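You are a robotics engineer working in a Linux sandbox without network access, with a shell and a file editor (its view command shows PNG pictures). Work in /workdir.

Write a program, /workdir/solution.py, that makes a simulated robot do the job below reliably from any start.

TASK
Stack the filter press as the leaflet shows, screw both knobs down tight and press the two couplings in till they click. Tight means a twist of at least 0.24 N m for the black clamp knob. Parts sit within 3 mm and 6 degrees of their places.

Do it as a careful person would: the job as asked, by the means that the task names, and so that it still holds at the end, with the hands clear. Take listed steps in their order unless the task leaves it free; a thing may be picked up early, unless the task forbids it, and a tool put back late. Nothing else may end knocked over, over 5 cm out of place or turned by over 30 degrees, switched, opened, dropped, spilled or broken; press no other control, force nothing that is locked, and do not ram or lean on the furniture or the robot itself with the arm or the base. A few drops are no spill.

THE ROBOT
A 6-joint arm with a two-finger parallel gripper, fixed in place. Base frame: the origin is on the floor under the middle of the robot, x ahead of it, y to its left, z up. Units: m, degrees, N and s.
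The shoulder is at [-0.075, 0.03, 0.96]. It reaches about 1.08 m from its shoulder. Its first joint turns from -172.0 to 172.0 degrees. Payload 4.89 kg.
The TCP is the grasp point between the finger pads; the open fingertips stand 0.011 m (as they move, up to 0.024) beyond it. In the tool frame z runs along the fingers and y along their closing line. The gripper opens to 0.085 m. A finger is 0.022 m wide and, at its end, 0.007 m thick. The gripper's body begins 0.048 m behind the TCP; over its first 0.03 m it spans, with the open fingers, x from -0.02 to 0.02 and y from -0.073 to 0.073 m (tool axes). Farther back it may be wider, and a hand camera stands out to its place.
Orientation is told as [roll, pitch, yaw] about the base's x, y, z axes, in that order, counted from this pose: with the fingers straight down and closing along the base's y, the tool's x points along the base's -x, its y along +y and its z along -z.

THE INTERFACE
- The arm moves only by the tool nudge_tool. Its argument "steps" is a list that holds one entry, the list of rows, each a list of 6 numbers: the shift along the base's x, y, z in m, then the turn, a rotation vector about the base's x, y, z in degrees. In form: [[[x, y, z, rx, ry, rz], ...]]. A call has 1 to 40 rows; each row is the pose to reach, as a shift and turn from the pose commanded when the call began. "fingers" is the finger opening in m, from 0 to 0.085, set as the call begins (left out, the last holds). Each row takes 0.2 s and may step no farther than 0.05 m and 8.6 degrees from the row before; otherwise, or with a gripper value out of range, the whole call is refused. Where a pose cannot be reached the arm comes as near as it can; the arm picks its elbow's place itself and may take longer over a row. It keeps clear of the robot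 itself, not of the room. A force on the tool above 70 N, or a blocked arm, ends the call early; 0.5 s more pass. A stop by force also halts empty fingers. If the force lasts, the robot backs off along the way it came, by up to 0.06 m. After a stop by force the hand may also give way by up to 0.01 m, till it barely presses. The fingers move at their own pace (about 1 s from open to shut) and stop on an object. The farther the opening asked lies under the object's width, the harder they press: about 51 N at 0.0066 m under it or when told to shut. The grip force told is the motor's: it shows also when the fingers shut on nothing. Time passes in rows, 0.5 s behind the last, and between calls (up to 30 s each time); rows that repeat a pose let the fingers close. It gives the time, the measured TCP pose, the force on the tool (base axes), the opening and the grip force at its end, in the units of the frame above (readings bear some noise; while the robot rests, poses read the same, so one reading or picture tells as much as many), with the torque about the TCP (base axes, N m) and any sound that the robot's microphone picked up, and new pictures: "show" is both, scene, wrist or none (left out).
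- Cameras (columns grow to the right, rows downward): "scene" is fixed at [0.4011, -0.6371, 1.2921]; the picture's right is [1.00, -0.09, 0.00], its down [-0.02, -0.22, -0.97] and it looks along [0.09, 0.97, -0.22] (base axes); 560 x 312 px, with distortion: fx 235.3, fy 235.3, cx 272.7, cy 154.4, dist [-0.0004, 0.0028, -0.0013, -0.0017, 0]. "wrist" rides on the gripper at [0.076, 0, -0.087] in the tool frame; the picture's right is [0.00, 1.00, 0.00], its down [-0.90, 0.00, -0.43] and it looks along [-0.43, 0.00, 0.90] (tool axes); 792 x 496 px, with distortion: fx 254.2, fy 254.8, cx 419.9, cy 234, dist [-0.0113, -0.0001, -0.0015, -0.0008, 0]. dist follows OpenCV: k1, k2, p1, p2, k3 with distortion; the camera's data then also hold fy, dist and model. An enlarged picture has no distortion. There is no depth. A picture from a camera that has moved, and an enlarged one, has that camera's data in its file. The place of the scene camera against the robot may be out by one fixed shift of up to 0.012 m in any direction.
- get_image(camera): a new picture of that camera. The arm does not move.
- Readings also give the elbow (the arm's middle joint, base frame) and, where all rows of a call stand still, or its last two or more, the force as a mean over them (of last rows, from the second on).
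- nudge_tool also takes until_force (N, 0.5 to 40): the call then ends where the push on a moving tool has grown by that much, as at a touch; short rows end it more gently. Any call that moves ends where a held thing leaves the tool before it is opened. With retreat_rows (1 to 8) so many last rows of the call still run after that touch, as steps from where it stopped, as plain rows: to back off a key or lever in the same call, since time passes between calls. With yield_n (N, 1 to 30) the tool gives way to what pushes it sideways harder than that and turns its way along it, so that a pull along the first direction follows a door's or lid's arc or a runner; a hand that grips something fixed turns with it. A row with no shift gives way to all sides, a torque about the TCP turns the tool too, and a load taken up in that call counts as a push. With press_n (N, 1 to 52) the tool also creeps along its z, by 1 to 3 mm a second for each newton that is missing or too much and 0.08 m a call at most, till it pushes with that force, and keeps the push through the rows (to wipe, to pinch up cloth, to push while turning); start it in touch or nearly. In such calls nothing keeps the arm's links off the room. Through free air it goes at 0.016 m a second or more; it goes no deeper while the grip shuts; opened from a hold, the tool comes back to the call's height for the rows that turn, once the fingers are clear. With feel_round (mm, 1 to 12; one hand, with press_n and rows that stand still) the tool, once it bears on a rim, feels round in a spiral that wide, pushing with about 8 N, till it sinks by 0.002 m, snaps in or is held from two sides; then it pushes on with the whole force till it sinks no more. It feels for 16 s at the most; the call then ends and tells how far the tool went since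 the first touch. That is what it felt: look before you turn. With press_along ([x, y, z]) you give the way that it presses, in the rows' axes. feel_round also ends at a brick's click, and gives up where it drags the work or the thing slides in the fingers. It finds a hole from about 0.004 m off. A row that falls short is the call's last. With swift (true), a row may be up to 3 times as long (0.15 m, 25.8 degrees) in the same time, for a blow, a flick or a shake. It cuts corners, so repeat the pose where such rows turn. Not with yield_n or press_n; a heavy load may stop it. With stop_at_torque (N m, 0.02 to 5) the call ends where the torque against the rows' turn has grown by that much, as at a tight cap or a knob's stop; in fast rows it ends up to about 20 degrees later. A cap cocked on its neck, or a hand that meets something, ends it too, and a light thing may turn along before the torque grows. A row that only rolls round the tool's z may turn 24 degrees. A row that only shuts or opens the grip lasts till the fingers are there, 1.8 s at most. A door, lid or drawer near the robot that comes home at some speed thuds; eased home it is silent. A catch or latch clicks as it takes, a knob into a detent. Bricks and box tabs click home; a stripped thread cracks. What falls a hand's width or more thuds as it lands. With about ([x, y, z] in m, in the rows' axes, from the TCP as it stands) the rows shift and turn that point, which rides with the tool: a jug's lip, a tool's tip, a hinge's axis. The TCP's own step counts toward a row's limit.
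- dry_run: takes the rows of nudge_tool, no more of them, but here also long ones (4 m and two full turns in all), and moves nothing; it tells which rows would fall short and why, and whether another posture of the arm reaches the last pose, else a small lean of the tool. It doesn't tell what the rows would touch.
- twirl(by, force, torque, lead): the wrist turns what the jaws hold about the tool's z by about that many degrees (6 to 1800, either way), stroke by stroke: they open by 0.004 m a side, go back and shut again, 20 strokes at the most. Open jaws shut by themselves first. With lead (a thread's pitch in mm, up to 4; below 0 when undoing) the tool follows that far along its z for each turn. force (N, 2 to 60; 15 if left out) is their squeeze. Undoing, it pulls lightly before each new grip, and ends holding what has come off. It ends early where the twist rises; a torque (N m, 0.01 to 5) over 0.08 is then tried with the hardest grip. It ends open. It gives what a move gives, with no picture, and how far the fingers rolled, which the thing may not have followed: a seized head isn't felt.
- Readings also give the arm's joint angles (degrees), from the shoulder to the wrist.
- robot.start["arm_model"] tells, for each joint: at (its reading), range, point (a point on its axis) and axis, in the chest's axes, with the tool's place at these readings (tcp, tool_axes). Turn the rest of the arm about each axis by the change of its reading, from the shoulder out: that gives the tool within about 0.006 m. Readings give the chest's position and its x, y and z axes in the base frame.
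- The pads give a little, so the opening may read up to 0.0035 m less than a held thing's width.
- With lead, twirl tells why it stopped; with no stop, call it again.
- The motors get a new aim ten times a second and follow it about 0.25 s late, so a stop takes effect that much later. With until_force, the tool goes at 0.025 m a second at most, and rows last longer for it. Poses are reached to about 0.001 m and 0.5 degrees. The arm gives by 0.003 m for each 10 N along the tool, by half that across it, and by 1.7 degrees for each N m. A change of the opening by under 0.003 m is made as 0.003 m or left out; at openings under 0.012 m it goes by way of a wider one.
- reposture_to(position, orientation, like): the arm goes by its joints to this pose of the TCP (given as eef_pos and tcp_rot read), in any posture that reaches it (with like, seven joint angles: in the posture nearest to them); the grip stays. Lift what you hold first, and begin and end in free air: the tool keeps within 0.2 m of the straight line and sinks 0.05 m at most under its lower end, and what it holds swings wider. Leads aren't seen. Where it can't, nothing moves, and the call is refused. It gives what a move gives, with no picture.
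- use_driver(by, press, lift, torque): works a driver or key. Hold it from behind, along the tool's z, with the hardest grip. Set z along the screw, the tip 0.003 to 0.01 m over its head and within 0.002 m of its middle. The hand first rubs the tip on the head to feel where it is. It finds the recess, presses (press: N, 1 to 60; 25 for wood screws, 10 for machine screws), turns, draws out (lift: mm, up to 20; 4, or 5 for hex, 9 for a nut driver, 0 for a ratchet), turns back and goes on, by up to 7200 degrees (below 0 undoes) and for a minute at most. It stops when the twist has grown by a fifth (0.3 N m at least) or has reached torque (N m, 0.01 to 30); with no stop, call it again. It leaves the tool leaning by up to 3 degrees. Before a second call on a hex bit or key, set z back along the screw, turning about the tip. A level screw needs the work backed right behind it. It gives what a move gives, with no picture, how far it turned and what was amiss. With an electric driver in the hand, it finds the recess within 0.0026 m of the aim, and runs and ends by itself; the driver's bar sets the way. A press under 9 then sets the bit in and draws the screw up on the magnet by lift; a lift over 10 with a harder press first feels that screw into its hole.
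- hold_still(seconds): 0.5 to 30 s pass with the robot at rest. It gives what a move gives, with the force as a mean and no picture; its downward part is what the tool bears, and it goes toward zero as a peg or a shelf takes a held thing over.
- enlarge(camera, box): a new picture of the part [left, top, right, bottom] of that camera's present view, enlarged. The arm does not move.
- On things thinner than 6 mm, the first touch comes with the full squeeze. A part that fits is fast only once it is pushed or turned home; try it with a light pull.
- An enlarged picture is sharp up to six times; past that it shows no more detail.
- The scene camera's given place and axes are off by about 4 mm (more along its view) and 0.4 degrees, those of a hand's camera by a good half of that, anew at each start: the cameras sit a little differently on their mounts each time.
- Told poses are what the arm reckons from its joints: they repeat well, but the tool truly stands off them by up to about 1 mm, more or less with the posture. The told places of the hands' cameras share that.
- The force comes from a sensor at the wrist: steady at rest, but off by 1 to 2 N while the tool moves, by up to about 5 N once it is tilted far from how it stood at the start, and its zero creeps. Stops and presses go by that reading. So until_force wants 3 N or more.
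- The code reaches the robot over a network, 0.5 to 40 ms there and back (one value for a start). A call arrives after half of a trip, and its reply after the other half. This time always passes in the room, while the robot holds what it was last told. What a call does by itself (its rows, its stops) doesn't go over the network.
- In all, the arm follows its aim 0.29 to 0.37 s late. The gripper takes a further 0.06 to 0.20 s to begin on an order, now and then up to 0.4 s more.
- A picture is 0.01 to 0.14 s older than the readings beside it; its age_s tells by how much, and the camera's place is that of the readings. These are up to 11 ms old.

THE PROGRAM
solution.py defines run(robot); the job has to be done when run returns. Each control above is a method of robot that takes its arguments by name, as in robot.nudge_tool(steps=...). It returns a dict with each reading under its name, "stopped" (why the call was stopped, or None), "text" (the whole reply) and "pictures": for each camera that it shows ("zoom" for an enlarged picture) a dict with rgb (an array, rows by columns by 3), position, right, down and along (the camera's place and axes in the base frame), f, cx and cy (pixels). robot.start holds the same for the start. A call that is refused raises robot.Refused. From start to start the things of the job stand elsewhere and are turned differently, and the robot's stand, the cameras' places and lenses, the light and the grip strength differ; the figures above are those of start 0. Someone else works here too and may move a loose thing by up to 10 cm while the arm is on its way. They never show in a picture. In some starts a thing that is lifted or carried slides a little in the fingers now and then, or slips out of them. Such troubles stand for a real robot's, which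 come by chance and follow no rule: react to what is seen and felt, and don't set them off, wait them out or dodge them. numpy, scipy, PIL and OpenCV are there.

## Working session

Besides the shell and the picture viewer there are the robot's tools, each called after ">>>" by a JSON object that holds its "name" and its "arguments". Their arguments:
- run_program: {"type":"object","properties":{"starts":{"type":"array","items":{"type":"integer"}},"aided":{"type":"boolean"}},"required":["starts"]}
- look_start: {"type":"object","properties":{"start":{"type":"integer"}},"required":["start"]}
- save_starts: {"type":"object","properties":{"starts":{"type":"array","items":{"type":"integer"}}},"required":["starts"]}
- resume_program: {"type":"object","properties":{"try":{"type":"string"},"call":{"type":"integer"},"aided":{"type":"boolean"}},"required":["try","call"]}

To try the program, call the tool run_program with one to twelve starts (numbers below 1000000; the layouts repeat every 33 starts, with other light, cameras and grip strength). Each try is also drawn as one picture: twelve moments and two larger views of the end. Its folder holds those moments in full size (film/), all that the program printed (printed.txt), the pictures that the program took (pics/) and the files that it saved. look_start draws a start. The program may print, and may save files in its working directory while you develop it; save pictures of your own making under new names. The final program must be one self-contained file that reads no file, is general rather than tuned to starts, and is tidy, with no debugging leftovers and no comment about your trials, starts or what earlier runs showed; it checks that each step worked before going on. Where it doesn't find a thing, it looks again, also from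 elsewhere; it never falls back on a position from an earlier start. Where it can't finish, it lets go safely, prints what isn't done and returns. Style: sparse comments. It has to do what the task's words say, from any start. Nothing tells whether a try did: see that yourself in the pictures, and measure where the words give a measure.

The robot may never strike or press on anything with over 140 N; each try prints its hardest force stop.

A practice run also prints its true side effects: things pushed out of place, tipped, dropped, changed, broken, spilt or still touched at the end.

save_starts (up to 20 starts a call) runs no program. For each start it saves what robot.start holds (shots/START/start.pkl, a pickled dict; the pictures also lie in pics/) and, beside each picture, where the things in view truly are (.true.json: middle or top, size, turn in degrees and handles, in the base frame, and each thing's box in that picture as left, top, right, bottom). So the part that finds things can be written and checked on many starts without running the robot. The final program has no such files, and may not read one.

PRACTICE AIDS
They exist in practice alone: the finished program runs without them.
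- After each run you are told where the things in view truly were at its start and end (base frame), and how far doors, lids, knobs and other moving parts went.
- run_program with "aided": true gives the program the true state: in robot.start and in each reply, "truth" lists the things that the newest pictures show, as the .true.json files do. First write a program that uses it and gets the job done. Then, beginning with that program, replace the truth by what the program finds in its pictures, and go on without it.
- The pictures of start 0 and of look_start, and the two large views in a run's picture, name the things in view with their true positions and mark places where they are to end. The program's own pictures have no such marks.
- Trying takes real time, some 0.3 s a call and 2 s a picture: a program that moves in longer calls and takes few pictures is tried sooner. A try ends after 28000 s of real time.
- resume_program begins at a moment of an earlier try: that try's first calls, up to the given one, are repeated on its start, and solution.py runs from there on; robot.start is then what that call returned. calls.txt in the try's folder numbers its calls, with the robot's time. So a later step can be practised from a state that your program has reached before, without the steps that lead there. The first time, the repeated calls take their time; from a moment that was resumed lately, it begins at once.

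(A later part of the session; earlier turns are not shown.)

>>> {"name": "run_program", "arguments": {"starts": [57,58,59,60,61,62,63,64,65,66,67,68], "aided": false}}

```text
start 57: the program ran to its end; ended at 1851 s after 911 calls; force stops 0; side effects: none; picture: runs/042_start57/film.png
truly, at the start (base frame, m): blue drain plate middle [0.304, 0.394, 0.745], turned 2.0 degrees; white filter pad middle [0.676, 0.314, 0.756], turned -48.0 degrees; yellow spacer frame middle [0.234, 0.569, 0.745], turned -37.0 degrees; blue drain plate middle [0.451, 0.61, 0.745], turned -43.0 degrees; black filter pad middle [0.743, 0.374, 0.756], turned -48.0 degrees; yellow spacer frame middle [0.306, 0.719, 0.745], turned -33.0 degrees; blue drain plate middle [0.517, 0.686, 0.745], turned -52.0 degrees; brown filter pad middle [0.609, 0.254, 0.756], turned -48.0 degrees; yellow spacer frame middle [0.465, 0.856, 0.745], turned -55.0 degrees; steel head plate middle [0.693, 0.172, 0.747], turned 50.0 degrees; white sleeve middle [0.442, 0.339, 0.751], turned -80.0 degrees; white sleeve middle [0.689, 0.529, 0.751], turned -29.0 degrees; black clamp knob middle [0.919, 0.465, 0.75], turned -63.0 degrees; black clamp knob middle [0.957, 0.339, 0.75], turned -92.0 degrees; red inlet coupling middle [0.334, 0.511, 0.748], turned -67.0 degrees; green outlet coupling middle [0.407, 0.486, 0.748], turned 16.0 degrees
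truly, at the end (base frame, m): blue drain plate middle [0.59, 0.504, 0.781], turned -45.0 degrees; white filter pad middle [0.589, 0.504, 0.788], turned -45.0 degrees; yellow spacer frame middle [0.589, 0.504, 0.795], turned 135.0 degrees; blue drain plate middle [0.589, 0.504, 0.805], turned 135.0 degrees; black filter pad middle [0.589, 0.503, 0.812], turned -45.0 degrees; yellow spacer frame middle [0.59, 0.504, 0.819], turned 135.0 degrees; blue drain plate middle [0.588, 0.504, 0.829], turned 135.0 degrees; brown filter pad middle [0.589, 0.504, 0.836], turned -44.0 degrees; yellow spacer frame middle [0.59, 0.504, 0.843], turned 135.0 degrees; steel head plate middle [0.589, 0.505, 0.855], turned -45.0 degrees; white sleeve middle [0.557, 0.536, 0.873], turned -69.0 degrees; white sleeve middle [0.621, 0.472, 0.873], turned -118.0 degrees; black clamp knob middle [0.621, 0.472, 0.894], turned -128.0 degrees; black clamp knob middle [0.557, 0.536, 0.894], turned -115.0 degrees; red inlet coupling middle [0.589, 0.505, 0.873], turned -150.0 degrees; green outlet coupling middle [0.547, 0.462, 0.783], turned -93.0 degrees
Trouble: stopped in row 7: the held thing left the tool; the commanded pose is now the measured one
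Trouble: no sleeve is in sight and within reach
Trouble: stopped in row 5: the held thing left the tool; the commanded pose is now the measured one
Trouble: stopped in row 6: the held thing left the tool; the commanded pose is now the measured one
Trouble: the knob is not where it was
Trouble: the knob is not where it was
Trouble: stopped in row 10: the held thing left the tool; the commanded pose is now the measured one
The filter press is assembled.

start 58: the program ran to its end; ended at 1284 s after 628 calls; force stops 0; side effects: none; picture: runs/042_start58/film.png
truly, at the start (base frame, m): blue drain plate middle [0.48, 0.582, 0.745], turned -32.0 degrees; white filter pad middle [0.769, 0.366, 0.756], turned -45.0 degrees; yellow spacer frame middle [0.226, 0.58, 0.745], turned -63.0 degrees; blue drain plate middle [0.453, 0.394, 0.745], turned -122.0 degrees; black filter pad middle [0.833, 0.43, 0.756], turned -45.0 degrees; yellow spacer frame middle [0.352, 0.688, 0.745], turned -50.0 degrees; blue drain plate middle [0.542, 0.666, 0.745], turned 138.0 degrees; brown filter pad middle [0.706, 0.303, 0.756], turned -45.0 degrees; yellow spacer frame middle [0.453, 0.809, 0.745], turned 143.0 degrees; steel head plate middle [0.652, 0.118, 0.747], turned -35.0 degrees; white sleeve middle [0.489, 0.277, 0.751], turned 101.0 degrees; white sleeve middle [0.909, 0.337, 0.751], turned -172.0 degrees; black clamp knob middle [0.819, 0.263, 0.75], turned 44.0 degrees; black clamp knob middle [0.973, 0.268, 0.75], turned 105.0 degrees; red inlet coupling middle [0.888, 0.263, 0.748], turned 44.0 degrees; green outlet coupling middle [0.36, 0.518, 0.748], turned 79.0 degrees
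truly, at the end (base frame, m): blue drain plate middle [0.659, 0.504, 0.805], turned -45.0 degrees; yellow spacer frame middle [0.659, 0.504, 0.795], turned 135.0 degrees; blue drain plate middle [0.66, 0.504, 0.781], turned 135.0 degrees; black filter pad middle [0.659, 0.504, 0.812], turned 135.0 degrees; yellow spacer frame middle [0.66, 0.504, 0.819], turned 135.0 degrees; blue drain plate middle [0.659, 0.504, 0.829], turned 135.0 degrees; yellow spacer frame middle [0.659, 0.504, 0.843], turned -45.0 degrees; steel head plate middle [0.66, 0.504, 0.854], turned -45.0 degrees; white sleeve middle [0.628, 0.537, 0.872], turned 113.0 degrees; white sleeve middle [0.692, 0.472, 0.873], turned -128.0 degrees; black clamp knob middle [0.628, 0.536, 0.894], turned -50.0 degrees; black clamp knob middle [0.692, 0.472, 0.894], turned 80.0 degrees; red inlet coupling middle [0.66, 0.504, 0.872], turned -151.0 degrees; green outlet coupling middle [0.617, 0.462, 0.783], turned -150.0 degrees; filter press base middle [0.651, 0.495, 0.817], turned -45.0 degrees; leaflet middle [0.81, 0.683, 0.873], turned -50.0 degrees
The filter press is assembled.

start 59: the program ran to its end; ended at 1607 s after 825 calls; force stops 0; side effects: none; picture: runs/042_start59/film.png
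truly, at the start (base frame, m): blue drain plate middle [0.301, 0.616, 0.745], turned -133.0 degrees; white filter pad middle [0.696, 0.447, 0.756], turned -47.0 degrees; yellow spacer frame middle [0.249, 0.716, 0.745], turned 142.0 degrees; blue drain plate middle [0.317, 0.507, 0.745], turned 55.0 degrees; black filter pad middle [0.762, 0.508, 0.756], turned -47.0 degrees; yellow spacer frame middle [0.322, 0.805, 0.745], turned -69.0 degrees; blue drain plate middle [0.468, 0.702, 0.745], turned 52.0 degrees; brown filter pad middle [0.63, 0.386, 0.756], turned -47.0 degrees; yellow spacer frame middle [0.471, 0.869, 0.745], turned 179.0 degrees; steel head plate middle [0.399, 0.354, 0.747], turned -32.0 degrees; white sleeve middle [0.827, 0.359, 0.751], turned 17.0 degrees; white sleeve middle [0.975, 0.49, 0.751], turned 11.0 degrees; black clamp knob middle [0.694, 0.263, 0.75], turned -47.0 degrees; black clamp knob middle [0.67, 0.645, 0.75], turned 164.0 degrees; red inlet coupling middle [0.428, 0.443, 0.748], turned -177.0 degrees; green outlet coupling middle [0.816, 0.421, 0.748], turned 100.0 degrees
truly, at the end (base frame, m): blue drain plate middle [0.59, 0.574, 0.829], turned 135.0 degrees; white filter pad middle [0.589, 0.575, 0.788], turned -45.0 degrees; yellow spacer frame middle [0.59, 0.574, 0.819], turned 135.0 degrees; blue drain plate middle [0.59, 0.575, 0.805], turned -45.0 degrees; black filter pad middle [0.589, 0.575, 0.812], turned -45.0 degrees; yellow spacer frame middle [0.589, 0.575, 0.795], turned 135.0 degrees; blue drain plate middle [0.589, 0.575, 0.781], turned -45.0 degrees; brown filter pad middle [0.589, 0.574, 0.836], turned -45.0 degrees; yellow spacer frame middle [0.59, 0.574, 0.843], turned 135.0 degrees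; steel head plate middle [0.589, 0.575, 0.855], turned -45.0 degrees; white sleeve middle [0.557, 0.606, 0.873], turned 48.0 degrees; white sleeve middle [0.621, 0.542, 0.873], turned 44.0 degrees; black clamp knob middle [0.557, 0.607, 0.894], turned -46.0 degrees; black clamp knob middle [0.621, 0.543, 0.894], turned 83.0 degrees; red inlet coupling middle [0.589, 0.575, 0.873], turned -151.0 degrees; green outlet coupling middle [0.547, 0.532, 0.783], turned -150.0 degrees
Trouble: stopped in row 7: the held thing left the tool; the commanded pose is now the measured one
Trouble: the blue plate is not where it was
Trouble: stopped in row 7: the held thing left the tool; the commanded pose is now the measured one
The filter press is assembled.

start 60: the program ran to its end; ended at 1702 s after 832 calls; force stops 0; side effects: none; picture: runs/042_start60/film.png
truly, at the start (base frame, m): blue drain plate middle [0.387, 0.41, 0.745], turned -138.0 degrees; white filter pad middle [0.746, 0.412, 0.756], turned -40.0 degrees; yellow spacer frame middle [0.26, 0.592, 0.745], turned -68.0 degrees; blue drain plate middle [0.524, 0.903, 0.745], turned 127.0 degrees; black filter pad middle [0.804, 0.481, 0.756], turned -40.0 degrees; yellow spacer frame middle [0.416, 0.695, 0.745], turned 134.0 degrees; blue drain plate middle [0.539, 0.684, 0.745], turned -42.0 degrees; brown filter pad middle [0.688, 0.343, 0.756], turned -40.0 degrees; yellow spacer frame middle [0.432, 0.85, 0.745], turned -60.0 degrees; steel head plate middle [0.538, 0.295, 0.747], turned 29.0 degrees; white sleeve middle [0.757, 0.265, 0.751], turned 174.0 degrees; white sleeve middle [0.693, 0.21, 0.751], turned 28.0 degrees; black clamp knob middle [0.951, 0.51, 0.75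], turned -30.0 degrees; black clamp knob middle [0.789, 0.22, 0.75], turned 149.0 degrees; red inlet coupling middle [0.469, 0.584, 0.748], turned -176.0 degrees; green outlet coupling middle [0.498, 0.408, 0.748], turned -106.0 degrees
truly, at the end (base frame, m): blue drain plate middle [0.624, 0.54, 0.781], turned 135.0 degrees; white filter pad middle [0.624, 0.539, 0.788], turned -45.0 degrees; yellow spacer frame middle [0.624, 0.539, 0.795], turned 135.0 degrees; blue drain plate middle [0.624, 0.54, 0.829], turned -45.0 degrees; black filter pad middle [0.624, 0.539, 0.812], turned -44.0 degrees; yellow spacer frame middle [0.625, 0.539, 0.819], turned -45.0 degrees; blue drain plate middle [0.624, 0.539, 0.805], turned -45.0 degrees; brown filter pad middle [0.624, 0.539, 0.836], turned -45.0 degrees; yellow spacer frame middle [0.625, 0.539, 0.843], turned 135.0 degrees; steel head plate middle [0.624, 0.54, 0.855], turned -45.0 degrees; white sleeve middle [0.656, 0.507, 0.873], turned -128.0 degrees; white sleeve middle [0.593, 0.572, 0.872], turned 64.0 degrees; black clamp knob middle [0.656, 0.508, 0.894], turned -132.0 degrees; black clamp knob middle [0.592, 0.571, 0.894], turned 109.0 degrees; red inlet coupling middle [0.624, 0.539, 0.873], turned -150.0 degrees; green outlet coupling middle [0.582, 0.497, 0.783], turned -149.0 degrees
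Trouble: stopped in row 10: the held thing left the tool; the commanded pose is now the measured one
Trouble: no blue plate is in sight and within reach
Trouble: no head plate is in sight and within reach
Trouble: stopped in row 6: the held thing left the tool; the commanded pose is now the measured one
The filter press is assembled.

start 61: the program ran to its end; ended at 1217 s after 583 calls; force stops 1, the hardest at 70 N; side effects: none; picture: runs/042_start61/film.png
truly, at the start (base frame, m): blue drain plate middle [0.485, 0.78, 0.745], turned -130.0 degrees; white filter pad middle [0.699, 0.296, 0.756], turned -45.0 degrees; yellow spacer frame middle [0.234, 0.549, 0.745], turned 109.0 degrees; blue drain plate middle [0.418, 0.495, 0.745], turned -45.0 degrees; black filter pad middle [0.762, 0.359, 0.756], turned -45.0 degrees; yellow spacer frame middle [0.327, 0.769, 0.745], turned -152.0 degrees; blue drain plate middle [0.478, 0.617, 0.745], turned 146.0 degrees; brown filter pad middle [0.635, 0.232, 0.756], turned -45.0 degrees; yellow spacer frame middle [0.304, 0.343, 0.745], turned -49.0 degrees; steel head plate middle [0.699, 0.142, 0.747], turned 38.0 degrees; white sleeve middle [0.801, 0.226, 0.751], turned -45.0 degrees; white sleeve middle [0.971, 0.257, 0.751], turned -100.0 degrees; black clamp knob middle [0.753, 0.08, 0.75], turned -114.0 degrees; black clamp knob middle [0.877, 0.205, 0.75], turned 76.0 degrees; red inlet coupling middle [0.709, 0.426, 0.748], turned -63.0 degrees; green outlet coupling middle [0.387, 0.7, 0.748], turned -98.0 degrees
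truly, at the end (base frame, m): blue drain plate middle [0.589, 0.433, 0.781], turned 135.0 degrees; yellow spacer frame middle [0.59, 0.433, 0.819], turned -45.0 degrees; blue drain plate middle [0.589, 0.433, 0.829], turned -45.0 degrees; yellow spacer frame middle [0.588, 0.433, 0.795], turned 135.0 degrees; blue drain plate middle [0.589, 0.434, 0.805], turned 135.0 degrees; brown filter pad middle [0.589, 0.433, 0.836], turned -45.0 degrees; yellow spacer frame middle [0.589, 0.433, 0.843], turned -45.0 degrees; steel head plate middle [0.589, 0.434, 0.855], turned -45.0 degrees; white sleeve middle [0.557, 0.465, 0.872], turned -4.0 degrees; white sleeve middle [0.621, 0.402, 0.873], turned -78.0 degrees; black clamp knob middle [0.557, 0.465, 0.894], turned -135.0 degrees; black clamp knob middle [0.621, 0.402, 0.894], turned 106.0 degrees; red inlet coupling middle [0.589, 0.434, 0.873], turned -150.0 degrees; green outlet coupling middle [0.547, 0.391, 0.783], turned -150.0 degrees; filter press base middle [0.58, 0.425, 0.817], turned -45.0 degrees; leaflet middle [0.755, 0.59, 0.873], turned -43.0 degrees
The filter press is assembled.

start 62: the program ran to its end; ended at 1302 s after 617 calls; force stops 1, the hardest at 70 N; side effects: none; picture: runs/042_start62/film.png
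truly, at the start (base frame, m): blue drain plate middle [0.248, 0.451, 0.745], turned 52.0 degrees; white filter pad middle [0.663, 0.402, 0.756], turned -45.0 degrees; yellow spacer frame middle [0.362, 0.755, 0.745], turned 33.0 degrees; blue drain plate middle [0.407, 0.634, 0.745], turned -49.0 degrees; black filter pad middle [0.727, 0.465, 0.756], turned -45.0 degrees; yellow spacer frame middle [0.166, 0.753, 0.745], turned 147.0 degrees; blue drain plate middle [0.472, 0.693, 0.745], turned -43.0 degrees; brown filter pad middle [0.6, 0.338, 0.756], turned -45.0 degrees; yellow spacer frame middle [0.469, 0.905, 0.745], turned 104.0 degrees; steel head plate middle [0.569, 0.23, 0.747], turned 141.0 degrees; white sleeve middle [0.8, 0.317, 0.751], turned -137.0 degrees; white sleeve middle [0.687, 0.259, 0.751], turned 99.0 degrees; black clamp knob middle [0.886, 0.45, 0.75], turned 10.0 degrees; black clamp knob middle [0.812, 0.398, 0.75], turned -136.0 degrees; red inlet coupling middle [0.375, 0.351, 0.748], turned 96.0 degrees; green outlet coupling middle [0.379, 0.498, 0.748], turned -169.0 degrees
truly, at the end (base frame, m): blue drain plate middle [0.553, 0.539, 0.781], turned -45.0 degrees; white filter pad middle [0.554, 0.54, 0.788], turned -45.0 degrees; yellow spacer frame middle [0.554, 0.54, 0.795], turned -45.0 degrees; blue drain plate middle [0.554, 0.54, 0.805], turned 135.0 degrees; black filter pad middle [0.554, 0.54, 0.812], turned -45.0 degrees; yellow spacer frame middle [0.554, 0.539, 0.819], turned 135.0 degrees; blue drain plate middle [0.554, 0.54, 0.829], turned 135.0 degrees; brown filter pad middle [0.554, 0.539, 0.836], turned -45.0 degrees; yellow spacer frame middle [0.554, 0.539, 0.843], turned -45.0 degrees; steel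 head plate middle [0.554, 0.54, 0.855], turned 135.0 degrees; white sleeve middle [0.522, 0.572, 0.872], turned -109.0 degrees; white sleeve middle [0.585, 0.507, 0.873], turned 127.0 degrees; black clamp knob middle [0.585, 0.508, 0.894], turned -20.0 degrees; black clamp knob middle [0.522, 0.571, 0.894], turned 178.0 degrees; red inlet coupling middle [0.553, 0.54, 0.873], turned -150.0 degrees; green outlet coupling middle [0.511, 0.497, 0.783], turned -151.0 degrees
Trouble: stopped in row 7: the held thing left the tool; the commanded pose is now the measured one
The filter press is assembled.

start 63: the program ran to its end; ended at 1409 s after 657 calls; force stops 1, the hardest at 70 N; side effects: none; picture: runs/042_start63/film.png
truly, at the start (base frame, m): blue drain plate middle [0.243, 0.353, 0.745], turned 83.0 degrees; white filter pad middle [0.661, 0.333, 0.756], turned -41.0 degrees; yellow spacer frame middle [0.104, 0.61, 0.745], turned -126.0 degrees; blue drain plate middle [0.414, 0.583, 0.745], turned -45.0 degrees; black filter pad middle [0.72, 0.401, 0.756], turned -41.0 degrees; yellow spacer frame middle [0.275, 0.571, 0.745], turned -43.0 degrees; blue drain plate middle [0.477, 0.641, 0.745], turned -47.0 degrees; brown filter pad middle [0.602, 0.265, 0.756], turned -41.0 degrees; yellow spacer frame middle [0.351, 0.81, 0.745], turned 150.0 degrees; steel head plate middle [0.484, 0.191, 0.747], turned 77.0 degrees; black clamp knob middle [0.791, 0.297, 0.75], turned 175.0 degrees; black clamp knob middle [0.533, 0.102, 0.75], turned -25.0 degrees; red inlet coupling middle [0.329, 0.476, 0.748], turned -28.0 degrees; green outlet coupling middle [0.399, 0.373, 0.748], turned -80.0 degrees
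truly, at the end (base frame, m): blue drain plate middle [0.554, 0.469, 0.781], turned -45.0 degrees; white filter pad middle [0.554, 0.469, 0.788], turned -45.0 degrees; yellow spacer frame middle [0.554, 0.469, 0.795], turned 135.0 degrees; blue drain plate middle [0.554, 0.469, 0.805], turned -45.0 degrees; black filter pad middle [0.554, 0.469, 0.812], turned 135.0 degrees; yellow spacer frame middle [0.554, 0.468, 0.819], turned 135.0 degrees; blue drain plate middle [0.554, 0.469, 0.829], turned -45.0 degrees; brown filter pad middle [0.554, 0.469, 0.836], turned -45.0 degrees; yellow spacer frame middle [0.554, 0.468, 0.843], turned -45.0 degrees; steel head plate middle [0.554, 0.469, 0.855], turned -45.0 degrees; white sleeve middle [0.586, 0.437, 0.873], turned 81.0 degrees; white sleeve middle [0.522, 0.501, 0.873], turned -10.0 degrees; black clamp knob middle [0.522, 0.501, 0.894], turned 158.0 degrees; black clamp knob middle [0.586, 0.437, 0.894], turned -23.0 degrees; red inlet coupling middle [0.554, 0.469, 0.873], turned -150.0 degrees; green outlet coupling middle [0.511, 0.426, 0.783], turned -90.0 degrees
Trouble: stopped in row 6: the held thing left the tool; the commanded pose is now the measured one
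Trouble: stopped in row 6: the held thing left the tool; the commanded pose is now the measured one
The filter press is assembled.

start 64: the program ran to its end; ended at 1392 s after 671 calls; force stops 0; side effects: none; picture: runs/042_start64/film.png
truly, at the start (base frame, m): blue drain plate middle [0.244, 0.495, 0.745], turned -62.0 degrees; white filter pad middle [0.685, 0.429, 0.756], turned -43.0 degrees; yellow spacer frame middle [0.293, 0.63, 0.745], turned 25.0 degrees; blue drain plate middle [0.374, 0.555, 0.745], turned 67.0 degrees; black filter pad middle [0.746, 0.495, 0.756], turned -43.0 degrees; yellow spacer frame middle [0.322, 0.784, 0.745], turned -32.0 degrees; blue drain plate middle [0.515, 0.726, 0.745], turned 86.0 degrees; brown filter pad middle [0.624, 0.363, 0.756], turned -43.0 degrees; yellow spacer frame middle [0.389, 0.897, 0.745], turned 111.0 degrees; steel head plate middle [0.794, 0.277, 0.747], turned -51.0 degrees; white sleeve middle [0.806, 0.377, 0.751], turned -146.0 degrees; white sleeve middle [0.517, 0.32, 0.751], turned 61.0 degrees; black clamp knob middle [0.948, 0.481, 0.75], turned 128.0 degrees; black clamp knob middle [0.699, 0.136, 0.75], turned -122.0 degrees; red inlet coupling middle [0.853, 0.492, 0.748], turned 37.0 degrees; green outlet coupling middle [0.669, 0.615, 0.748], turned 108.0 degrees
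truly, at the end (base frame, m): blue drain plate middle [0.589, 0.575, 0.805], turned 135.0 degrees; white filter pad middle [0.589, 0.575, 0.788], turned -45.0 degrees; yellow spacer frame middle [0.589, 0.575, 0.795], turned -46.0 degrees; blue drain plate middle [0.589, 0.575, 0.781], turned -45.0 degrees; black filter pad middle [0.59, 0.575, 0.812], turned -45.0 degrees; yellow spacer frame middle [0.59, 0.575, 0.819], turned 135.0 degrees; blue drain plate middle [0.589, 0.576, 0.829], turned 135.0 degrees; brown filter pad middle [0.589, 0.575, 0.836], turned -45.0 degrees; yellow spacer frame middle [0.59, 0.575, 0.843], turned -45.0 degrees; steel head plate middle [0.589, 0.575, 0.855], turned -45.0 degrees; white sleeve middle [0.557, 0.607, 0.872], turned -108.0 degrees; white sleeve middle [0.62, 0.543, 0.873], turned 97.0 degrees; black clamp knob middle [0.621, 0.543, 0.894], turned 102.0 degrees; black clamp knob middle [0.557, 0.607, 0.894], turned -172.0 degrees; red inlet coupling middle [0.589, 0.575, 0.873], turned 180.0 degrees; green outlet coupling middle [0.546, 0.533, 0.783], turned -150.0 degrees
Trouble: stopped in row 5: the held thing left the tool; the commanded pose is now the measured one
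Trouble: the blue plate is not where it was
The filter press is assembled.

start 65: the program ran to its end; ended at 1211 s after 565 calls; force stops 2, the hardest at 70 N; side effects: none; picture: runs/042_start65/film.png
truly, at the start (base frame, m): blue drain plate middle [0.401, 0.464, 0.745], turned -53.0 degrees; white filter pad middle [0.734, 0.26, 0.756], turned -45.0 degrees; yellow spacer frame middle [0.267, 0.302, 0.745], turned -74.0 degrees; blue drain plate middle [0.481, 0.517, 0.745], turned -59.0 degrees; black filter pad middle [0.798, 0.324, 0.756], turned -45.0 degrees; yellow spacer frame middle [0.284, 0.688, 0.745], turned 69.0 degrees; blue drain plate middle [0.547, 0.576, 0.745], turned -45.0 degrees; brown filter pad middle [0.67, 0.197, 0.756], turned -45.0 degrees; yellow spacer frame middle [0.528, 0.78, 0.745], turned 135.0 degrees; steel head plate middle [0.841, 0.195, 0.747], turned 45.0 degrees; white sleeve middle [0.613, 0.265, 0.751], turned 155.0 degrees; white sleeve middle [0.718, 0.093, 0.751], turned 43.0 degrees; black clamp knob middle [1.004, 0.279, 0.75], turned -81.0 degrees; black clamp knob middle [0.858, 0.096, 0.75], turned 170.0 degrees; red inlet coupling middle [0.442, 0.341, 0.748], turned 152.0 degrees
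truly, at the end (base frame, m): blue drain plate middle [0.624, 0.398, 0.781], turned 135.0 degrees; white filter pad middle [0.625, 0.398, 0.788], turned -46.0 degrees; yellow spacer frame middle [0.625, 0.398, 0.819], turned 135.0 degrees; blue drain plate middle [0.625, 0.398, 0.805], turned 135.0 degrees; black filter pad middle [0.624, 0.398, 0.812], turned -44.0 degrees; yellow spacer frame middle [0.624, 0.399, 0.795], turned -45.0 degrees; blue drain plate middle [0.624, 0.399, 0.829], turned -45.0 degrees; yellow spacer frame middle [0.624, 0.399, 0.843], turned -45.0 degrees; steel head plate middle [0.624, 0.398, 0.855], turned -45.0 degrees; white sleeve middle [0.656, 0.367, 0.873], turned -173.0 degrees; white sleeve middle [0.593, 0.43, 0.873], turned 91.0 degrees; black clamp knob middle [0.656, 0.366, 0.894], turned -74.0 degrees; black clamp knob middle [0.593, 0.43, 0.894], turned 37.0 degrees; red inlet coupling middle [0.624, 0.398, 0.873], turned -149.0 degrees; green outlet coupling middle [0.582, 0.356, 0.783], turned -149.0 degrees; filter press base middle [0.616, 0.389, 0.817], turned -45.0 degrees
The filter press is assembled.

start 66: the program ran to its end; ended at 1190 s after 585 calls; force stops 0; side effects: none; picture: runs/042_start66/film.png
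truly, at the start (base frame, m): blue drain plate middle [0.47, 0.554, 0.745], turned -39.0 degrees; white filter pad middle [0.699, 0.31, 0.756], turned -41.0 degrees; yellow spacer frame middle [0.314, 0.448, 0.745], turned 160.0 degrees; blue drain plate middle [0.526, 0.622, 0.745], turned -46.0 degrees; black filter pad middle [0.758, 0.377, 0.756], turned -41.0 degrees; yellow spacer frame middle [0.449, 0.786, 0.745], turned -42.0 degrees; blue drain plate middle [0.597, 0.679, 0.745], turned -35.0 degrees; brown filter pad middle [0.639, 0.242, 0.756], turned -41.0 degrees; yellow spacer frame middle [0.592, 0.864, 0.745], turned 7.0 degrees; steel head plate middle [0.724, 0.119, 0.747], turned 100.0 degrees; white sleeve middle [0.913, 0.324, 0.751], turned -161.0 degrees; white sleeve middle [0.81, 0.186, 0.751], turned -57.0 degrees; black clamp knob middle [0.753, 0.542, 0.75], turned 40.0 degrees; black clamp knob middle [0.835, 0.412, 0.75], turned 64.0 degrees; red inlet coupling middle [0.519, 0.323, 0.748], turned 117.0 degrees; green outlet coupling middle [0.326, 0.648, 0.748], turned -50.0 degrees
truly, at the end (base frame, m): blue drain plate middle [0.659, 0.504, 0.829], turned -45.0 degrees; yellow spacer frame middle [0.66, 0.504, 0.795], turned 135.0 degrees; blue drain plate middle [0.659, 0.504, 0.805], turned -45.0 degrees; black filter pad middle [0.66, 0.504, 0.812], turned 135.0 degrees; yellow spacer frame middle [0.66, 0.504, 0.819], turned 135.0 degrees; blue drain plate middle [0.66, 0.504, 0.781], turned -45.0 degrees; brown filter pad middle [0.66, 0.504, 0.836], turned -45.0 degrees; yellow spacer frame middle [0.66, 0.504, 0.843], turned -45.0 degrees; steel head plate middle [0.66, 0.504, 0.855], turned 135.0 degrees; white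 sleeve middle [0.692, 0.472, 0.873], turned -129.0 degrees; white sleeve middle [0.628, 0.536, 0.873], turned -22.0 degrees; black clamp knob middle [0.691, 0.472, 0.894], turned -133.0 degrees; black clamp knob middle [0.628, 0.536, 0.894], turned 61.0 degrees; red inlet coupling middle [0.66, 0.504, 0.873], turned -150.0 degrees; green outlet coupling middle [0.617, 0.462, 0.783], turned -150.0 degrees; filter press base middle [0.651, 0.495, 0.817], turned -45.0 degrees
The filter press is assembled.

start 67: the program ran to its end; ended at 1317 s after 631 calls; force stops 0; side effects: none; picture: runs/042_start67/film.png
truly, at the start (base frame, m): blue drain plate middle [0.359, 0.601, 0.745], turned -129.0 degrees; white filter pad middle [0.615, 0.367, 0.756], turned -42.0 degrees; yellow spacer frame middle [0.25, 0.677, 0.745], turned -46.0 degrees; blue drain plate middle [0.337, 0.408, 0.745], turned -85.0 degrees; black filter pad middle [0.675, 0.433, 0.756], turned -42.0 degrees; yellow spacer frame middle [0.317, 0.74, 0.745], turned -38.0 degrees; blue drain plate middle [0.423, 0.817, 0.745], turned -146.0 degrees; brown filter pad middle [0.554, 0.3, 0.756], turned -42.0 degrees; yellow spacer frame middle [0.22, 0.843, 0.745], turned -20.0 degrees; steel head plate middle [0.641, 0.172, 0.747], turned 170.0 degrees; white sleeve middle [0.598, 0.649, 0.751], turned 130.0 degrees; white sleeve middle [0.664, 0.604, 0.751], turned -12.0 degrees; black clamp knob middle [0.751, 0.346, 0.75], turned -132.0 degrees; black clamp knob middle [0.933, 0.525, 0.75], turned -83.0 degrees; vial carrier middle [0.865, 0.207, 0.778], turned 45.0 degrees; pad rest middle [0.615, 0.367, 0.747], turned -42.0 degrees
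truly, at the end (base frame, m): white filter pad middle [0.554, 0.54, 0.788], turned -45.0 degrees; yellow spacer frame middle [0.554, 0.54, 0.819], turned 135.0 degrees; blue drain plate middle [0.554, 0.539, 0.829], turned 135.0 degrees; yellow spacer frame middle [0.554, 0.54, 0.843], turned 135.0 degrees; blue drain plate middle [0.554, 0.54, 0.805], turned 135.0 degrees; brown filter pad middle [0.554, 0.539, 0.836], turned -45.0 degrees; yellow spacer frame middle [0.553, 0.54, 0.795], turned 135.0 degrees; steel head plate middle [0.554, 0.54, 0.855], turned 135.0 degrees; white sleeve middle [0.522, 0.572, 0.873], turned 157.0 degrees; white sleeve middle [0.585, 0.507, 0.873], turned -39.0 degrees; black clamp knob middle [0.522, 0.571, 0.894], turned -140.0 degrees; black clamp knob middle [0.586, 0.508, 0.894], turned -100.0 degrees; red inlet coupling middle [0.554, 0.54, 0.873], turned -149.0 degrees; green outlet coupling middle [0.511, 0.497, 0.783], turned -150.0 degrees; filter press base middle [0.545, 0.531, 0.817], turned -45.0 degrees; coupling block middle [0.465, 0.451, 0.749], turned -45.0 degrees
Trouble: the knob is not where it was
The filter press is assembled.

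start 68: the program ran to its end; ended at 1151 s after 564 calls; force stops 1, the hardest at 70 N; side effects: none; picture: runs/042_start68/film.png
truly, at the start (base frame, m): blue drain plate middle [0.491, -0.125, 0.745], turned 109.0 degrees; white filter pad middle [0.699, -0.336, 0.756], turned -94.0 degrees; yellow spacer frame middle [0.455, 0.151, 0.745], turned -5.0 degrees; blue drain plate middle [0.479, 0.006, 0.745], turned 176.0 degrees; black filter pad middle [0.789, -0.342, 0.756], turned -94.0 degrees; yellow spacer frame middle [0.667, 0.165, 0.745], turned -95.0 degrees; blue drain plate middle [0.793, 0.009, 0.745], turned -118.0 degrees; brown filter pad middle [0.61, -0.33, 0.756], turned -94.0 degrees; yellow spacer frame middle [0.854, 0.149, 0.745], turned 176.0 degrees; steel head plate middle [0.603, -0.491, 0.747], turned 99.0 degrees; white sleeve middle [0.529, -0.262, 0.751], turned 174.0 degrees; white sleeve middle [0.668, -0.474, 0.751], turned -35.0 degrees; black clamp knob middle [0.839, -0.207, 0.75], turned -168.0 degrees; black clamp knob middle [0.721, -0.48, 0.75], turned 21.0 degrees; red inlet coupling middle [0.486, -0.22, 0.748], turned -73.0 degrees; green outlet coupling middle [0.698, 0.054, 0.748], turned 32.0 degrees
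truly, at the end (base frame, m): blue drain plate middle [0.723, -0.16, 0.805], turned 90.0 degrees; yellow spacer frame middle [0.723, -0.16, 0.819], turned -90.0 degrees; blue drain plate middle [0.723, -0.16, 0.781], turned 90.0 degrees; black filter pad middle [0.723, -0.16, 0.812], turned -91.0 degrees; yellow spacer frame middle [0.723, -0.159, 0.843], turned 89.0 degrees; blue drain plate middle [0.723, -0.159, 0.829], turned 90.0 degrees; brown filter pad middle [0.723, -0.16, 0.836], turned -90.0 degrees; yellow spacer frame middle [0.723, -0.159, 0.795], turned 90.0 degrees; steel head plate middle [0.723, -0.16, 0.855], turned 90.0 degrees; white sleeve middle [0.724, -0.115, 0.873], turned -150.0 degrees; white sleeve middle [0.723, -0.205, 0.872], turned -26.0 degrees; black clamp knob middle [0.723, -0.205, 0.894], turned 101.0 degrees; black clamp knob middle [0.723, -0.115, 0.894], turned 40.0 degrees; red inlet coupling middle [0.723, -0.16, 0.873], turned 164.0 degrees; green outlet coupling middle [0.663, -0.16, 0.783], turned 166.0 degrees; filter press base middle [0.711, -0.16, 0.817], turned -90.0 degrees
The filter press is assembled.
```

View /workdir/runs/042_start57/film.png

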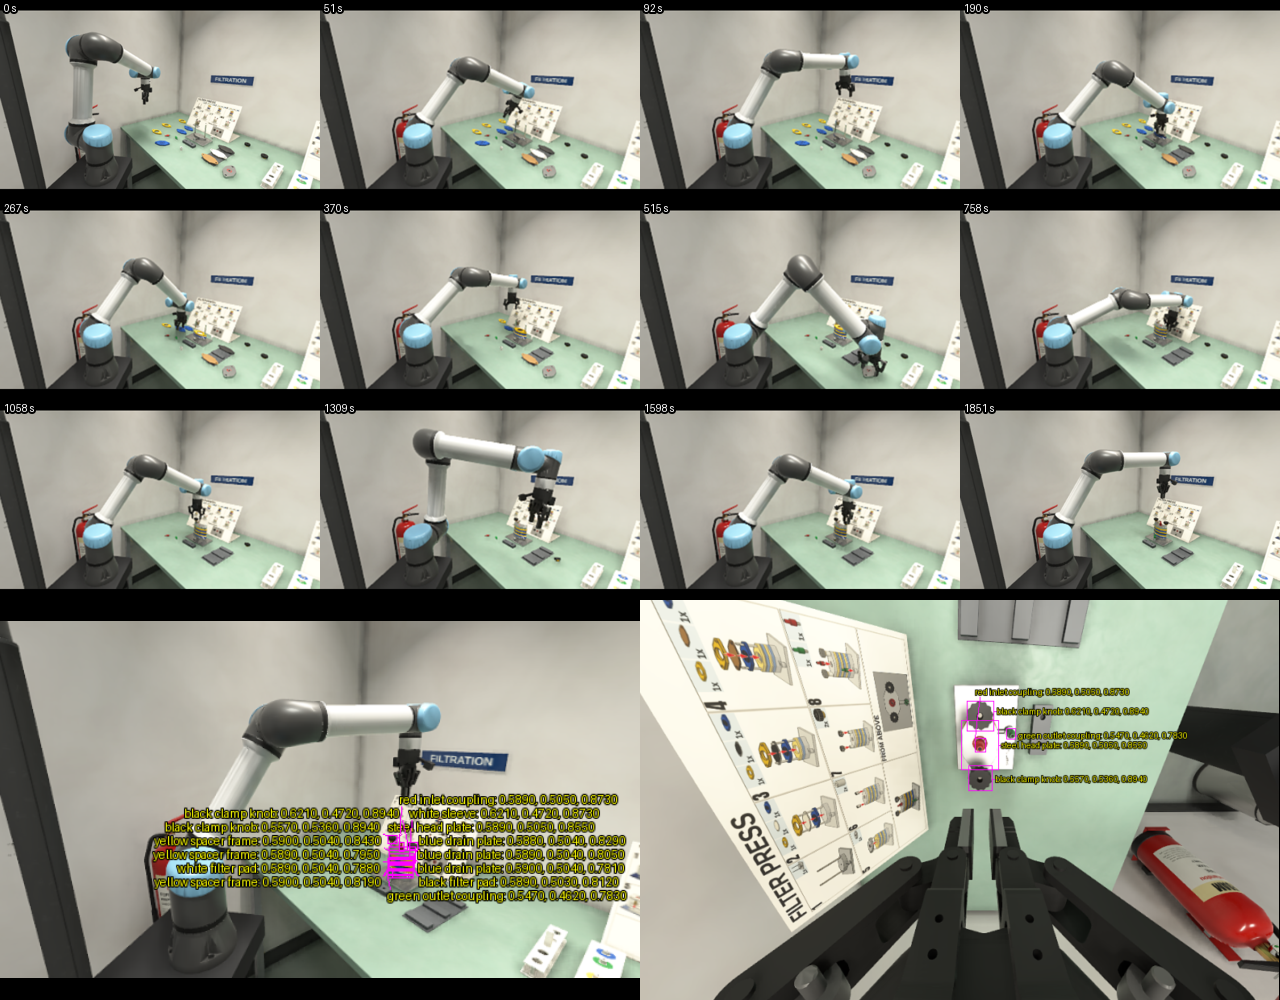

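```bash
cd /workdir; ls runs/042_start57 runs/042_start57/film; for s in 57 58 59 60 61 62 63 64 65 66 67 68; do echo $s slips $(grep -c 'left the tool' runs/042_start$s/printed.txt) calls $(wc -l < runs/042_start$s/calls.txt); done; head -5 runs/042_start57/calls.txt; grep -n twirl runs/042_start57/calls.txt
```

```text
runs/042_start57:
calls.txt
film
film.png
pics
printed.txt
solution.py

runs/042_start57/film:
00_0s.png
01_51s.png
02_92s.png
03_190s.png
04_267s.png
05_370s.png
06_515s.png
07_758s.png
08_1058s.png
09_1309s.png
10_1598s.png
11_1851s.png
57 slips 4 calls 911
58 slips 0 calls 628
59 slips 2 calls 825
60 slips 2 calls 832
61 slips 0 calls 583
62 slips 1 calls 617
63 slips 2 calls 657
64 slips 1 calls 671
65 slips 0 calls 565
66 slips 0 calls 585
67 slips 0 calls 631
68 slips 0 calls 564
1 1.7 s nudge_tool
2 3.1 s nudge_tool
3 4.1 s nudge_tool
4 10.0 s nudge_tool
5 10.0 s get_image
557:557 990.2 s twirl
558:558 1058.2 s twirl
559:559 1096.7 s twirl
746:746 1486.2 s twirl
747:747 1553.1 s twirl
748:748 1598.2 s twirl
759:759 1621.4 s twirl
```

```bash
cd /workdir/tmp && cat Z.py; echo ----; cat Y.py; echo ----; cat dbg.py; ls ../runs/042_start60/pics | wc -l; ls ../runs/042_start60/pics | head -8; cat ../runs/042_start60/pics/$(ls ../runs/042_start60/pics | grep json | sed -n 3p)
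```

```text
from Y import *
def allpics(run): return sorted((f[:-4] for f in os.listdir(f'/workdir/runs/{run}/pics') if f.endswith('.png') and 'scene' not in f),key=lambda s:int(s.split('_')[0]))
def recal(run):
    """mount and floor of a clean run, from its calibration pictures"""
    names=allpics(run); zs=[]
    for a,b in zip(names[3:],names[4:]):
        if 'zoom' in b: zs.append(b)
        elif 'wrist' in a and zs and len(zs)>8: break
    mount=TOLD.copy(); top=pview(run,names[2],mount); z0=pview(run,zs[0],mount)
    c=top.eye*[1,1,0]+0.3*heading(bearing(top.eye))+.74*UP
    P=[p for k in (BLUE,YELLOW) for p in recognise(k,3,[top],c,0.6,0.74,lifts=(0,))]
    plate=min(P,key=lambda p:norm(z0.project(p.middle)-z0.size/2)); views=[]
    for z in zs:
        views.append(pview(run,z,mount)); plate=fit(plate,views,LEVEL,10*MM,mount=mount if len(views)>1 else None)
    return mount,plate.pose[2,3],plate.quality
----
import sys,os,re,ast; sys.path.insert(0,'/workdir/tmp')
from H import *
def surveys(run):
    """all surveys of a run: call, step, unknown truths"""
    out=[]; L=open(f'/workdir/runs/{run}/log.txt').read().split('\n')
    for i,l in enumerate(L):
        m=re.match(r'#(\d+) t\d+ s(\d+) survey',l)
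        if m:
            u=[]; k=i+1
            while L[k].strip().startswith('UNKNOWN'): u.append(ast.literal_eval(L[k].strip()[8:])); k+=1
            out.append((int(m[1]),int(m[2]),u))
    return out
def scene(run,call):
    st=sorted(glob.glob(f'/workdir/runs/{run}/state*.pkl')); before=[f for f in st if int(f[-8:-4])<call]
    j=state(before[-1] if before else st[0]); j.placed=None
    names=sorted((f[:-4] for f in os.listdir(f'/workdir/runs/{run}/pics') if f.endswith('wrist.png')),key=lambda s:int(s.split('_')[0]))
    z=[json.load(open(f'/workdir/runs/{run}/pics/{n}.json'))['position'][2] for n in names]
    ends=[i for i in range(12,len(z)) if min(z[i-5:i+1])>1.13 and (i+1==len(z) or z[i+1]<1.13 or False)]
    groups=[]; i=12
    while i+6<=len(z):
        if min(z[i:i+6])>1.13 and np.ptp(z[i:i+6])<0.04: groups.append(names[i:i+6]); i+=6
        else: i+=1
    calls=[c for c,_,_ in surveys(run)]; assert len(calls)==len(groups),(len(calls),len(groups))
    names=groups[calls.index(call)]
    j.views=[pview(run,n,j.arm.mount) for n in names]; j.names=names; j.held=None
    return j
OFF=1
def crops(views,things,at,half=0.075,size=250):
    out=[]
    for v in views:
        c=v.project(at); r=half*v.focal[0]/norm(at-v.eye); s=size/(2*r)
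        M=np.array([[s,0,size/2-s*c[0]],[0,s,size/2-s*c[1]]])
        im=cv2.warpAffine(v.image,M,(size,size),flags=cv2.INTER_CUBIC).clip(0,255).astype(np.uint8)
        for t in things:
            P=apply(t.pose,t.kind.solid.edges(apply(inv(t.pose),v.eye))[0]); P=P[v.sees(P)]
            for u in v.project(P)*s+M[:,2]: cv2.circle(im,tuple(np.round(u*16).astype(int).tolist()),10,(255,0,255),-1,cv2.LINE_AA,4)
        out.append(im)
    return np.hstack(out)
def sheet(rows): cv2.imwrite('/workdir/tmp/m.png',np.vstack(rows)[...,::-1])
def picname(run,call):
    names=[f[:-4] for f in sorted(os.listdir(f'/workdir/runs/{run}/pics'),key=lambda s:int(s.split('_')[0])) if f.endswith('png') and 'scene' not in f]
    calls=[l.split() for l in open(f'/workdir/runs/{run}/calls.txt') if l[0].isdigit()]
    return names[sum(c[3] in('get_image','enlarge') for c in calls if int(c[0])<=call)]
def state_at(run,call):
    return state([f for f in sorted(glob.glob(f'/workdir/runs/{run}/state*.pkl')) if int(f[-8:-4])<=call][-1])
def marks(v,t,blockers=(),r=2):
    im=v.image.clip(0,255).astype(np.uint8).copy()
    P,T=t.kind.solid.edges(apply(inv(t.pose),v.eye)); P,T=apply(t.pose,P),T@t.pose[:3,:3].T; s=v.sees(P,blockers); P,T=P[s],T[s]
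    o,_,n=v.edge_offsets(P,T,0.8*MM)
    for u,ok in zip(v.project(P),np.abs(o/n)<1.8): cv2.circle(im,tuple(np.round(u*16).astype(int).tolist()),16*r,(0,220,0) if ok else (255,0,255),-1,cv2.LINE_AA,4)
    return im
----


# ======== practice logging (not part of the final file)
import pickle, time, os, traceback, sys
np.set_printoptions(precision=2, suppress=True, linewidth=200)
NAMES={'blue drain plate':BLUE,'yellow spacer frame':YELLOW,'white filter pad':WHITE_PAD,'black filter pad':BLACK_PAD,'brown filter pad':BROWN_PAD,'steel head plate':HEAD,'white sleeve':SLEEVE,'black clamp knob':KNOB,'red inlet coupling':RED,'green outlet coupling':GREEN}
LOG=open('log.txt','w'); SAVE=True; VERBOSE=False
def log(*a): print(*a,file=LOG,flush=True)
class Spy:
    def __init__(s,robot): s.r=robot; s.start=robot.start; s.Refused=robot.Refused; s.n=0; s.truth=[]; s.recent=[]; s.seen=[]; s.surveyed=[]; s.t=0; s.pic=None; s.job=None
    def __getattr__(s,name):
        def call(**kw):
            r=getattr(s.r,name)(**kw); s.n+=1; s.t=r.get('t',s.t)
            if r.get('truth'):
                s.truth=r['truth']; s.recent=(s.recent+[s.truth])[-6:]; s.seen=list({(u['name'],tuple(u['centre'])):{k:v for k,v in u.items() if k in('name','centre','size','yaw','turn','tilt')} for T in s.recent for u in T if u['name'] in NAMES and 'centre' in u}.values())
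            if name in('get_image','enlarge'): s.pic=(s.n,next(iter(r['pictures'].values())))
            heard=[l for l in r['text'].split('\n') if 'heard' in l]
            if r.get('stopped') or heard or VERBOSE and 'eef_pos' in r or name=='twirl' or 'out of reach' in r['text']:
                log(f'      #{s.n} {name} stop={str(r.get("stopped"))[:70]} {heard} p={r["eef_pos"]} F={r["ft_force"]} open={r["opening"]}', [l for l in r['text'].split('\n') if 'roll' in l or 'turn' in l] if name=='twirl' else '')
            return r
        return call
def terr(job,t):
    c=[(norm(np.array(u['centre'])-t.middle),u) for u in job.robot.truth if NAMES.get(u['name']) is t.kind and 'centre' in u]
    if not c: return ''
    u=min(c,key=lambda x:x[0])[1]; return f"err {(t.middle-u['centre'])*1e3}"
def wrapm(name,after=None):
    f=getattr(Job,name)
    def g(self,*a,**k):
        before=dict(held=self.held,press=self.press,t0=time.process_time())
        r=f(self,*a,**k)
        log(f'#{self.robot.n} t{self.robot.t:.0f} s{self.step} {name}', after(self,r,before,*a) if after else '')
        return r
    setattr(Job,name,g)
def missing(j):
    known=j.loose+j.assembly()[1:]; j.robot.surveyed=j.robot.seen
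    return ''.join(f"\n   UNKNOWN {u}" for u in j.robot.seen if not any(t.kind is NAMES[u['name']] and norm(t.middle-u['centre'])<0.005 for t in known))
def delta(a,b): return f'd={(b[:3,3]-a[:3,3])*1e3} r={turn_between(a,b)/DEG}'
wrapm('calibrate',lambda j,r,b:f'floor {j.floor:.4f} mount {j.arm.mount[:3,3]*1e3}')
wrapm('survey',lambda j,r,b:f'cpu {time.process_time()-b["t0"]:.0f} leaflets {[round(float(l.quality),2) for l in j.leaflets]} loose {len(j.loose)}/{len(RECIPE)-j.step} '+' '.join(f'{t.kind.name[:3]}{t.quality:.2f}' for t in j.loose)+missing(j))
wrapm('pick_up',lambda j,r,b,t:f'{t.kind.name} direct={r} opening={j.arm.opening} F={j.arm.reply["grasp_force"]} lean={np.degrees(np.arccos(-j.arm.aim[2,2])):.0f} askew={t.askew/DEG:.0f}')
wrapm('lower',lambda j,r,b,g,*_:f'short {r*1e3:.1f} F={j.arm.force} {delta(g,j.arm.pose)}')
for m in ('put_down','insert','tighten','retighten'): wrapm(m)
for m in ('click_in','plug_in','set_on_thread'): wrapm(m,lambda j,r,*_:r)
wrapm('sight',lambda j,r,b,seat:(f'q{r.quality:.2f} off {(r.middle-seat.middle)*1e3} '+terr(j,r) if r else 'NONE')+' seat '+terr(j,seat))
wrapm('bear_down',lambda j,r,b,u,f,d:f'{f} push {j.arm.force-u}')
def describe(j,t): return f'{t.kind.name} q{t.quality:.2f} tilt {t.tilt/DEG:.0f} at {t.middle*1e3} '+min((f"err {(t.middle-u['centre'])*1e3} true tilt {u['tilt']}" for u in j.robot.surveyed if NAMES[u['name']] is t.kind and norm(t.middle-u['centre'])<0.02),default='FALSE')
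wrapm('inspect',lambda j,r,b,g,k:describe(j,g)+' -> '+(describe(j,r) if r else 'NONE'))
_missing=Job.find_missing
def find_missing(j):
    m=j.missing(); t0=time.process_time(); checkpoint(j); r=_missing(j)
    if m: log(f'#{j.robot.n} STRAYS missing {[k.name for k in m]} cpu {time.process_time()-t0:.0f} found {len(r)}')
    return r
Job.find_missing=find_missing
_grip=Job.grip
def grip(j,kind,g,pose):
    if not g.direct or g.cost>3: log(f'#{j.robot.n} grasp cost {g.cost:.1f} w{g.width*1e3:.0f} h{g.height*1e3:.1f} lean {np.degrees(np.arccos(-g.pose[2,2]))*np.sign(g.pose[2,0]):.0f}')
    try: _grip(j,kind,g,pose)
    except Trouble: log(f'   opening {j.arm.opening} F {j.arm.reply["grasp_force"]}'); raise
Job.grip=grip
def held_after(j,r,b):
    if SAVE: pickle.dump((j.robot.pic[1],j.arm.pose,j.arm.opening,j.arm.mount,j.held.kind.name,b['held'].pose,j.held.pose,j.robot.truth),open(f'held{j.robot.n:04d}.pkl','wb'))
    return f'{j.held.kind.name} q{j.held.quality:.2f} {delta(b["held"].pose,j.held.pose)} '+terr(j,j.held.carried(j.arm.pose))
wrapm('measure_held',held_after)
_measure=Job.measure
def measure(self,thing,view,slack,blockers,reach=3*MM):
    r=_measure(self,thing,view,slack,blockers,reach)
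    if r is None or SAVE>1: pickle.dump((self.robot.pic[1],self.arm.pose,self.arm.opening,self.arm.mount,thing.kind.name,thing.pose,[(b.kind.name,b.pose) for b in blockers],self.robot.truth,view.image.astype(np.uint8),None,view.focal,view.centre,view.distortion),open(f'meas{self.robot.n:04d}.pkl','wb'))
    log(f'#{self.robot.n}   measure {thing.kind.name}', 'NONE' if r is None else f'q{r.quality:.2f} {delta(thing.pose,r.pose)} '+terr(self,r))
    return r
Job.measure=measure
KINDS={k.name:k for k in RECIPE+[PRESS,LEAFLET]}
def pack(t): return t and (t.kind.name,t.pose,t.quality)
def unpack(t): return t and Thing(KINDS[t[0]],t[1],t[2])
def checkpoint(j):
    g=j.ground
    if not g: return
    pickle.dump(dict(floor=j.floor,mount=j.arm.mount,aim=j.arm.aim,step=j.step,press=pack(j.press),leaflets=[pack(t) for t in j.leaflets],loose=[pack(t) for t in j.loose],held=pack(j.held),ground=(g.low,g.floor,g.heights.astype(np.float16),g.racks,g.fixtures),placed=pack(j.placed),n=j.robot.n,bounds=j.bounds.ground.heights.astype(np.float16),start={k:j.robot.start[k] for k in ('arm_model','chest position')}),open(f'state{j.robot.n:04d}.pkl','wb'))
def hook(name):
    f=getattr(Job,name)
    def g(self,*a):
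        checkpoint(self); log(f'--- #{self.robot.n} {name} {self.step} {RECIPE[self.step].name}')
        try: return f(self,*a)
        except Trouble as e: log('TROUBLE',e); raise
        except Exception as e: log('CRASH',traceback.format_exc()); raise
    setattr(Job,name,g)
hook('fit_next'); hook('take_stock')
RESUME=None
def resume(spy,f,first):
    d=pickle.load(open(f,'rb')); real=spy.start; spy.start=dict(real,**d['start'],pictures={'wrist':dict(right=[1,0,0],down=[0,1,0],along=[0,0,1],position=[0,0,0])})
    j=Job(spy); spy.n=d['n']; j.floor=d['floor']; j.arm.mount=d['mount']; j.arm.aim=d['aim']; j.step=d['step']; j.press=unpack(d['press']); j.held=unpack(d['held'])
    j.leaflets=[unpack(t) for t in d['leaflets']]; j.loose=[unpack(t) for t in d['loose']]; g=j.ground=Ground(np.zeros(3),0); g.low,g.floor,h,*r=d['ground']; g.heights=np.float32(h)[:699,:699]; g.racks=r[0] if r else g.racks; g.fixtures=r[1] if len(r)>1 else g.heights; j.placed=unpack(d.get('placed'))
    w=Ground(np.zeros(3),j.floor); w.low=g.low; w.heights=np.float32(d['bounds']) if 'bounds' in d else w.heights+0.03; j.bounds=Room(w,[j.press])
    first(j)
def onward(j):
    f=j.take_stock
    def skip(): j.take_stock=f
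    j.take_stock=skip; j.work(); j.withdraw()
def stock(j): j.work(); j.withdraw()
_run=run
def run(robot):
    spy=Spy(robot); t=time.time()
    try: resume(spy,*RESUME) if RESUME else _run(spy)
    except BaseException: log(traceback.format_exc()); print(traceback.format_exc()[-600:])
    log('end',spy.n,spy.t,time.time()-t)
656
000_scene.json
000_scene.png
000_wrist.json
000_wrist.png
006_wrist.json
006_wrist.png
008_wrist.json
008_wrist.png
{"position": [0.4659, 0.0711, 1.3457], "right": [-0.1736, 0.9848, 0.0026], "down": [0.8201, 0.1431, 0.554], "along": [0.5452, 0.0983, -0.8325], "f": 254.2, "cx": 419.9, "cy": 234.0, "fy": 254.8, "dist": [-0.0113, -0.0001, -0.0015, -0.0008, 0], "model": "radial", "age_s": 0.084}
```

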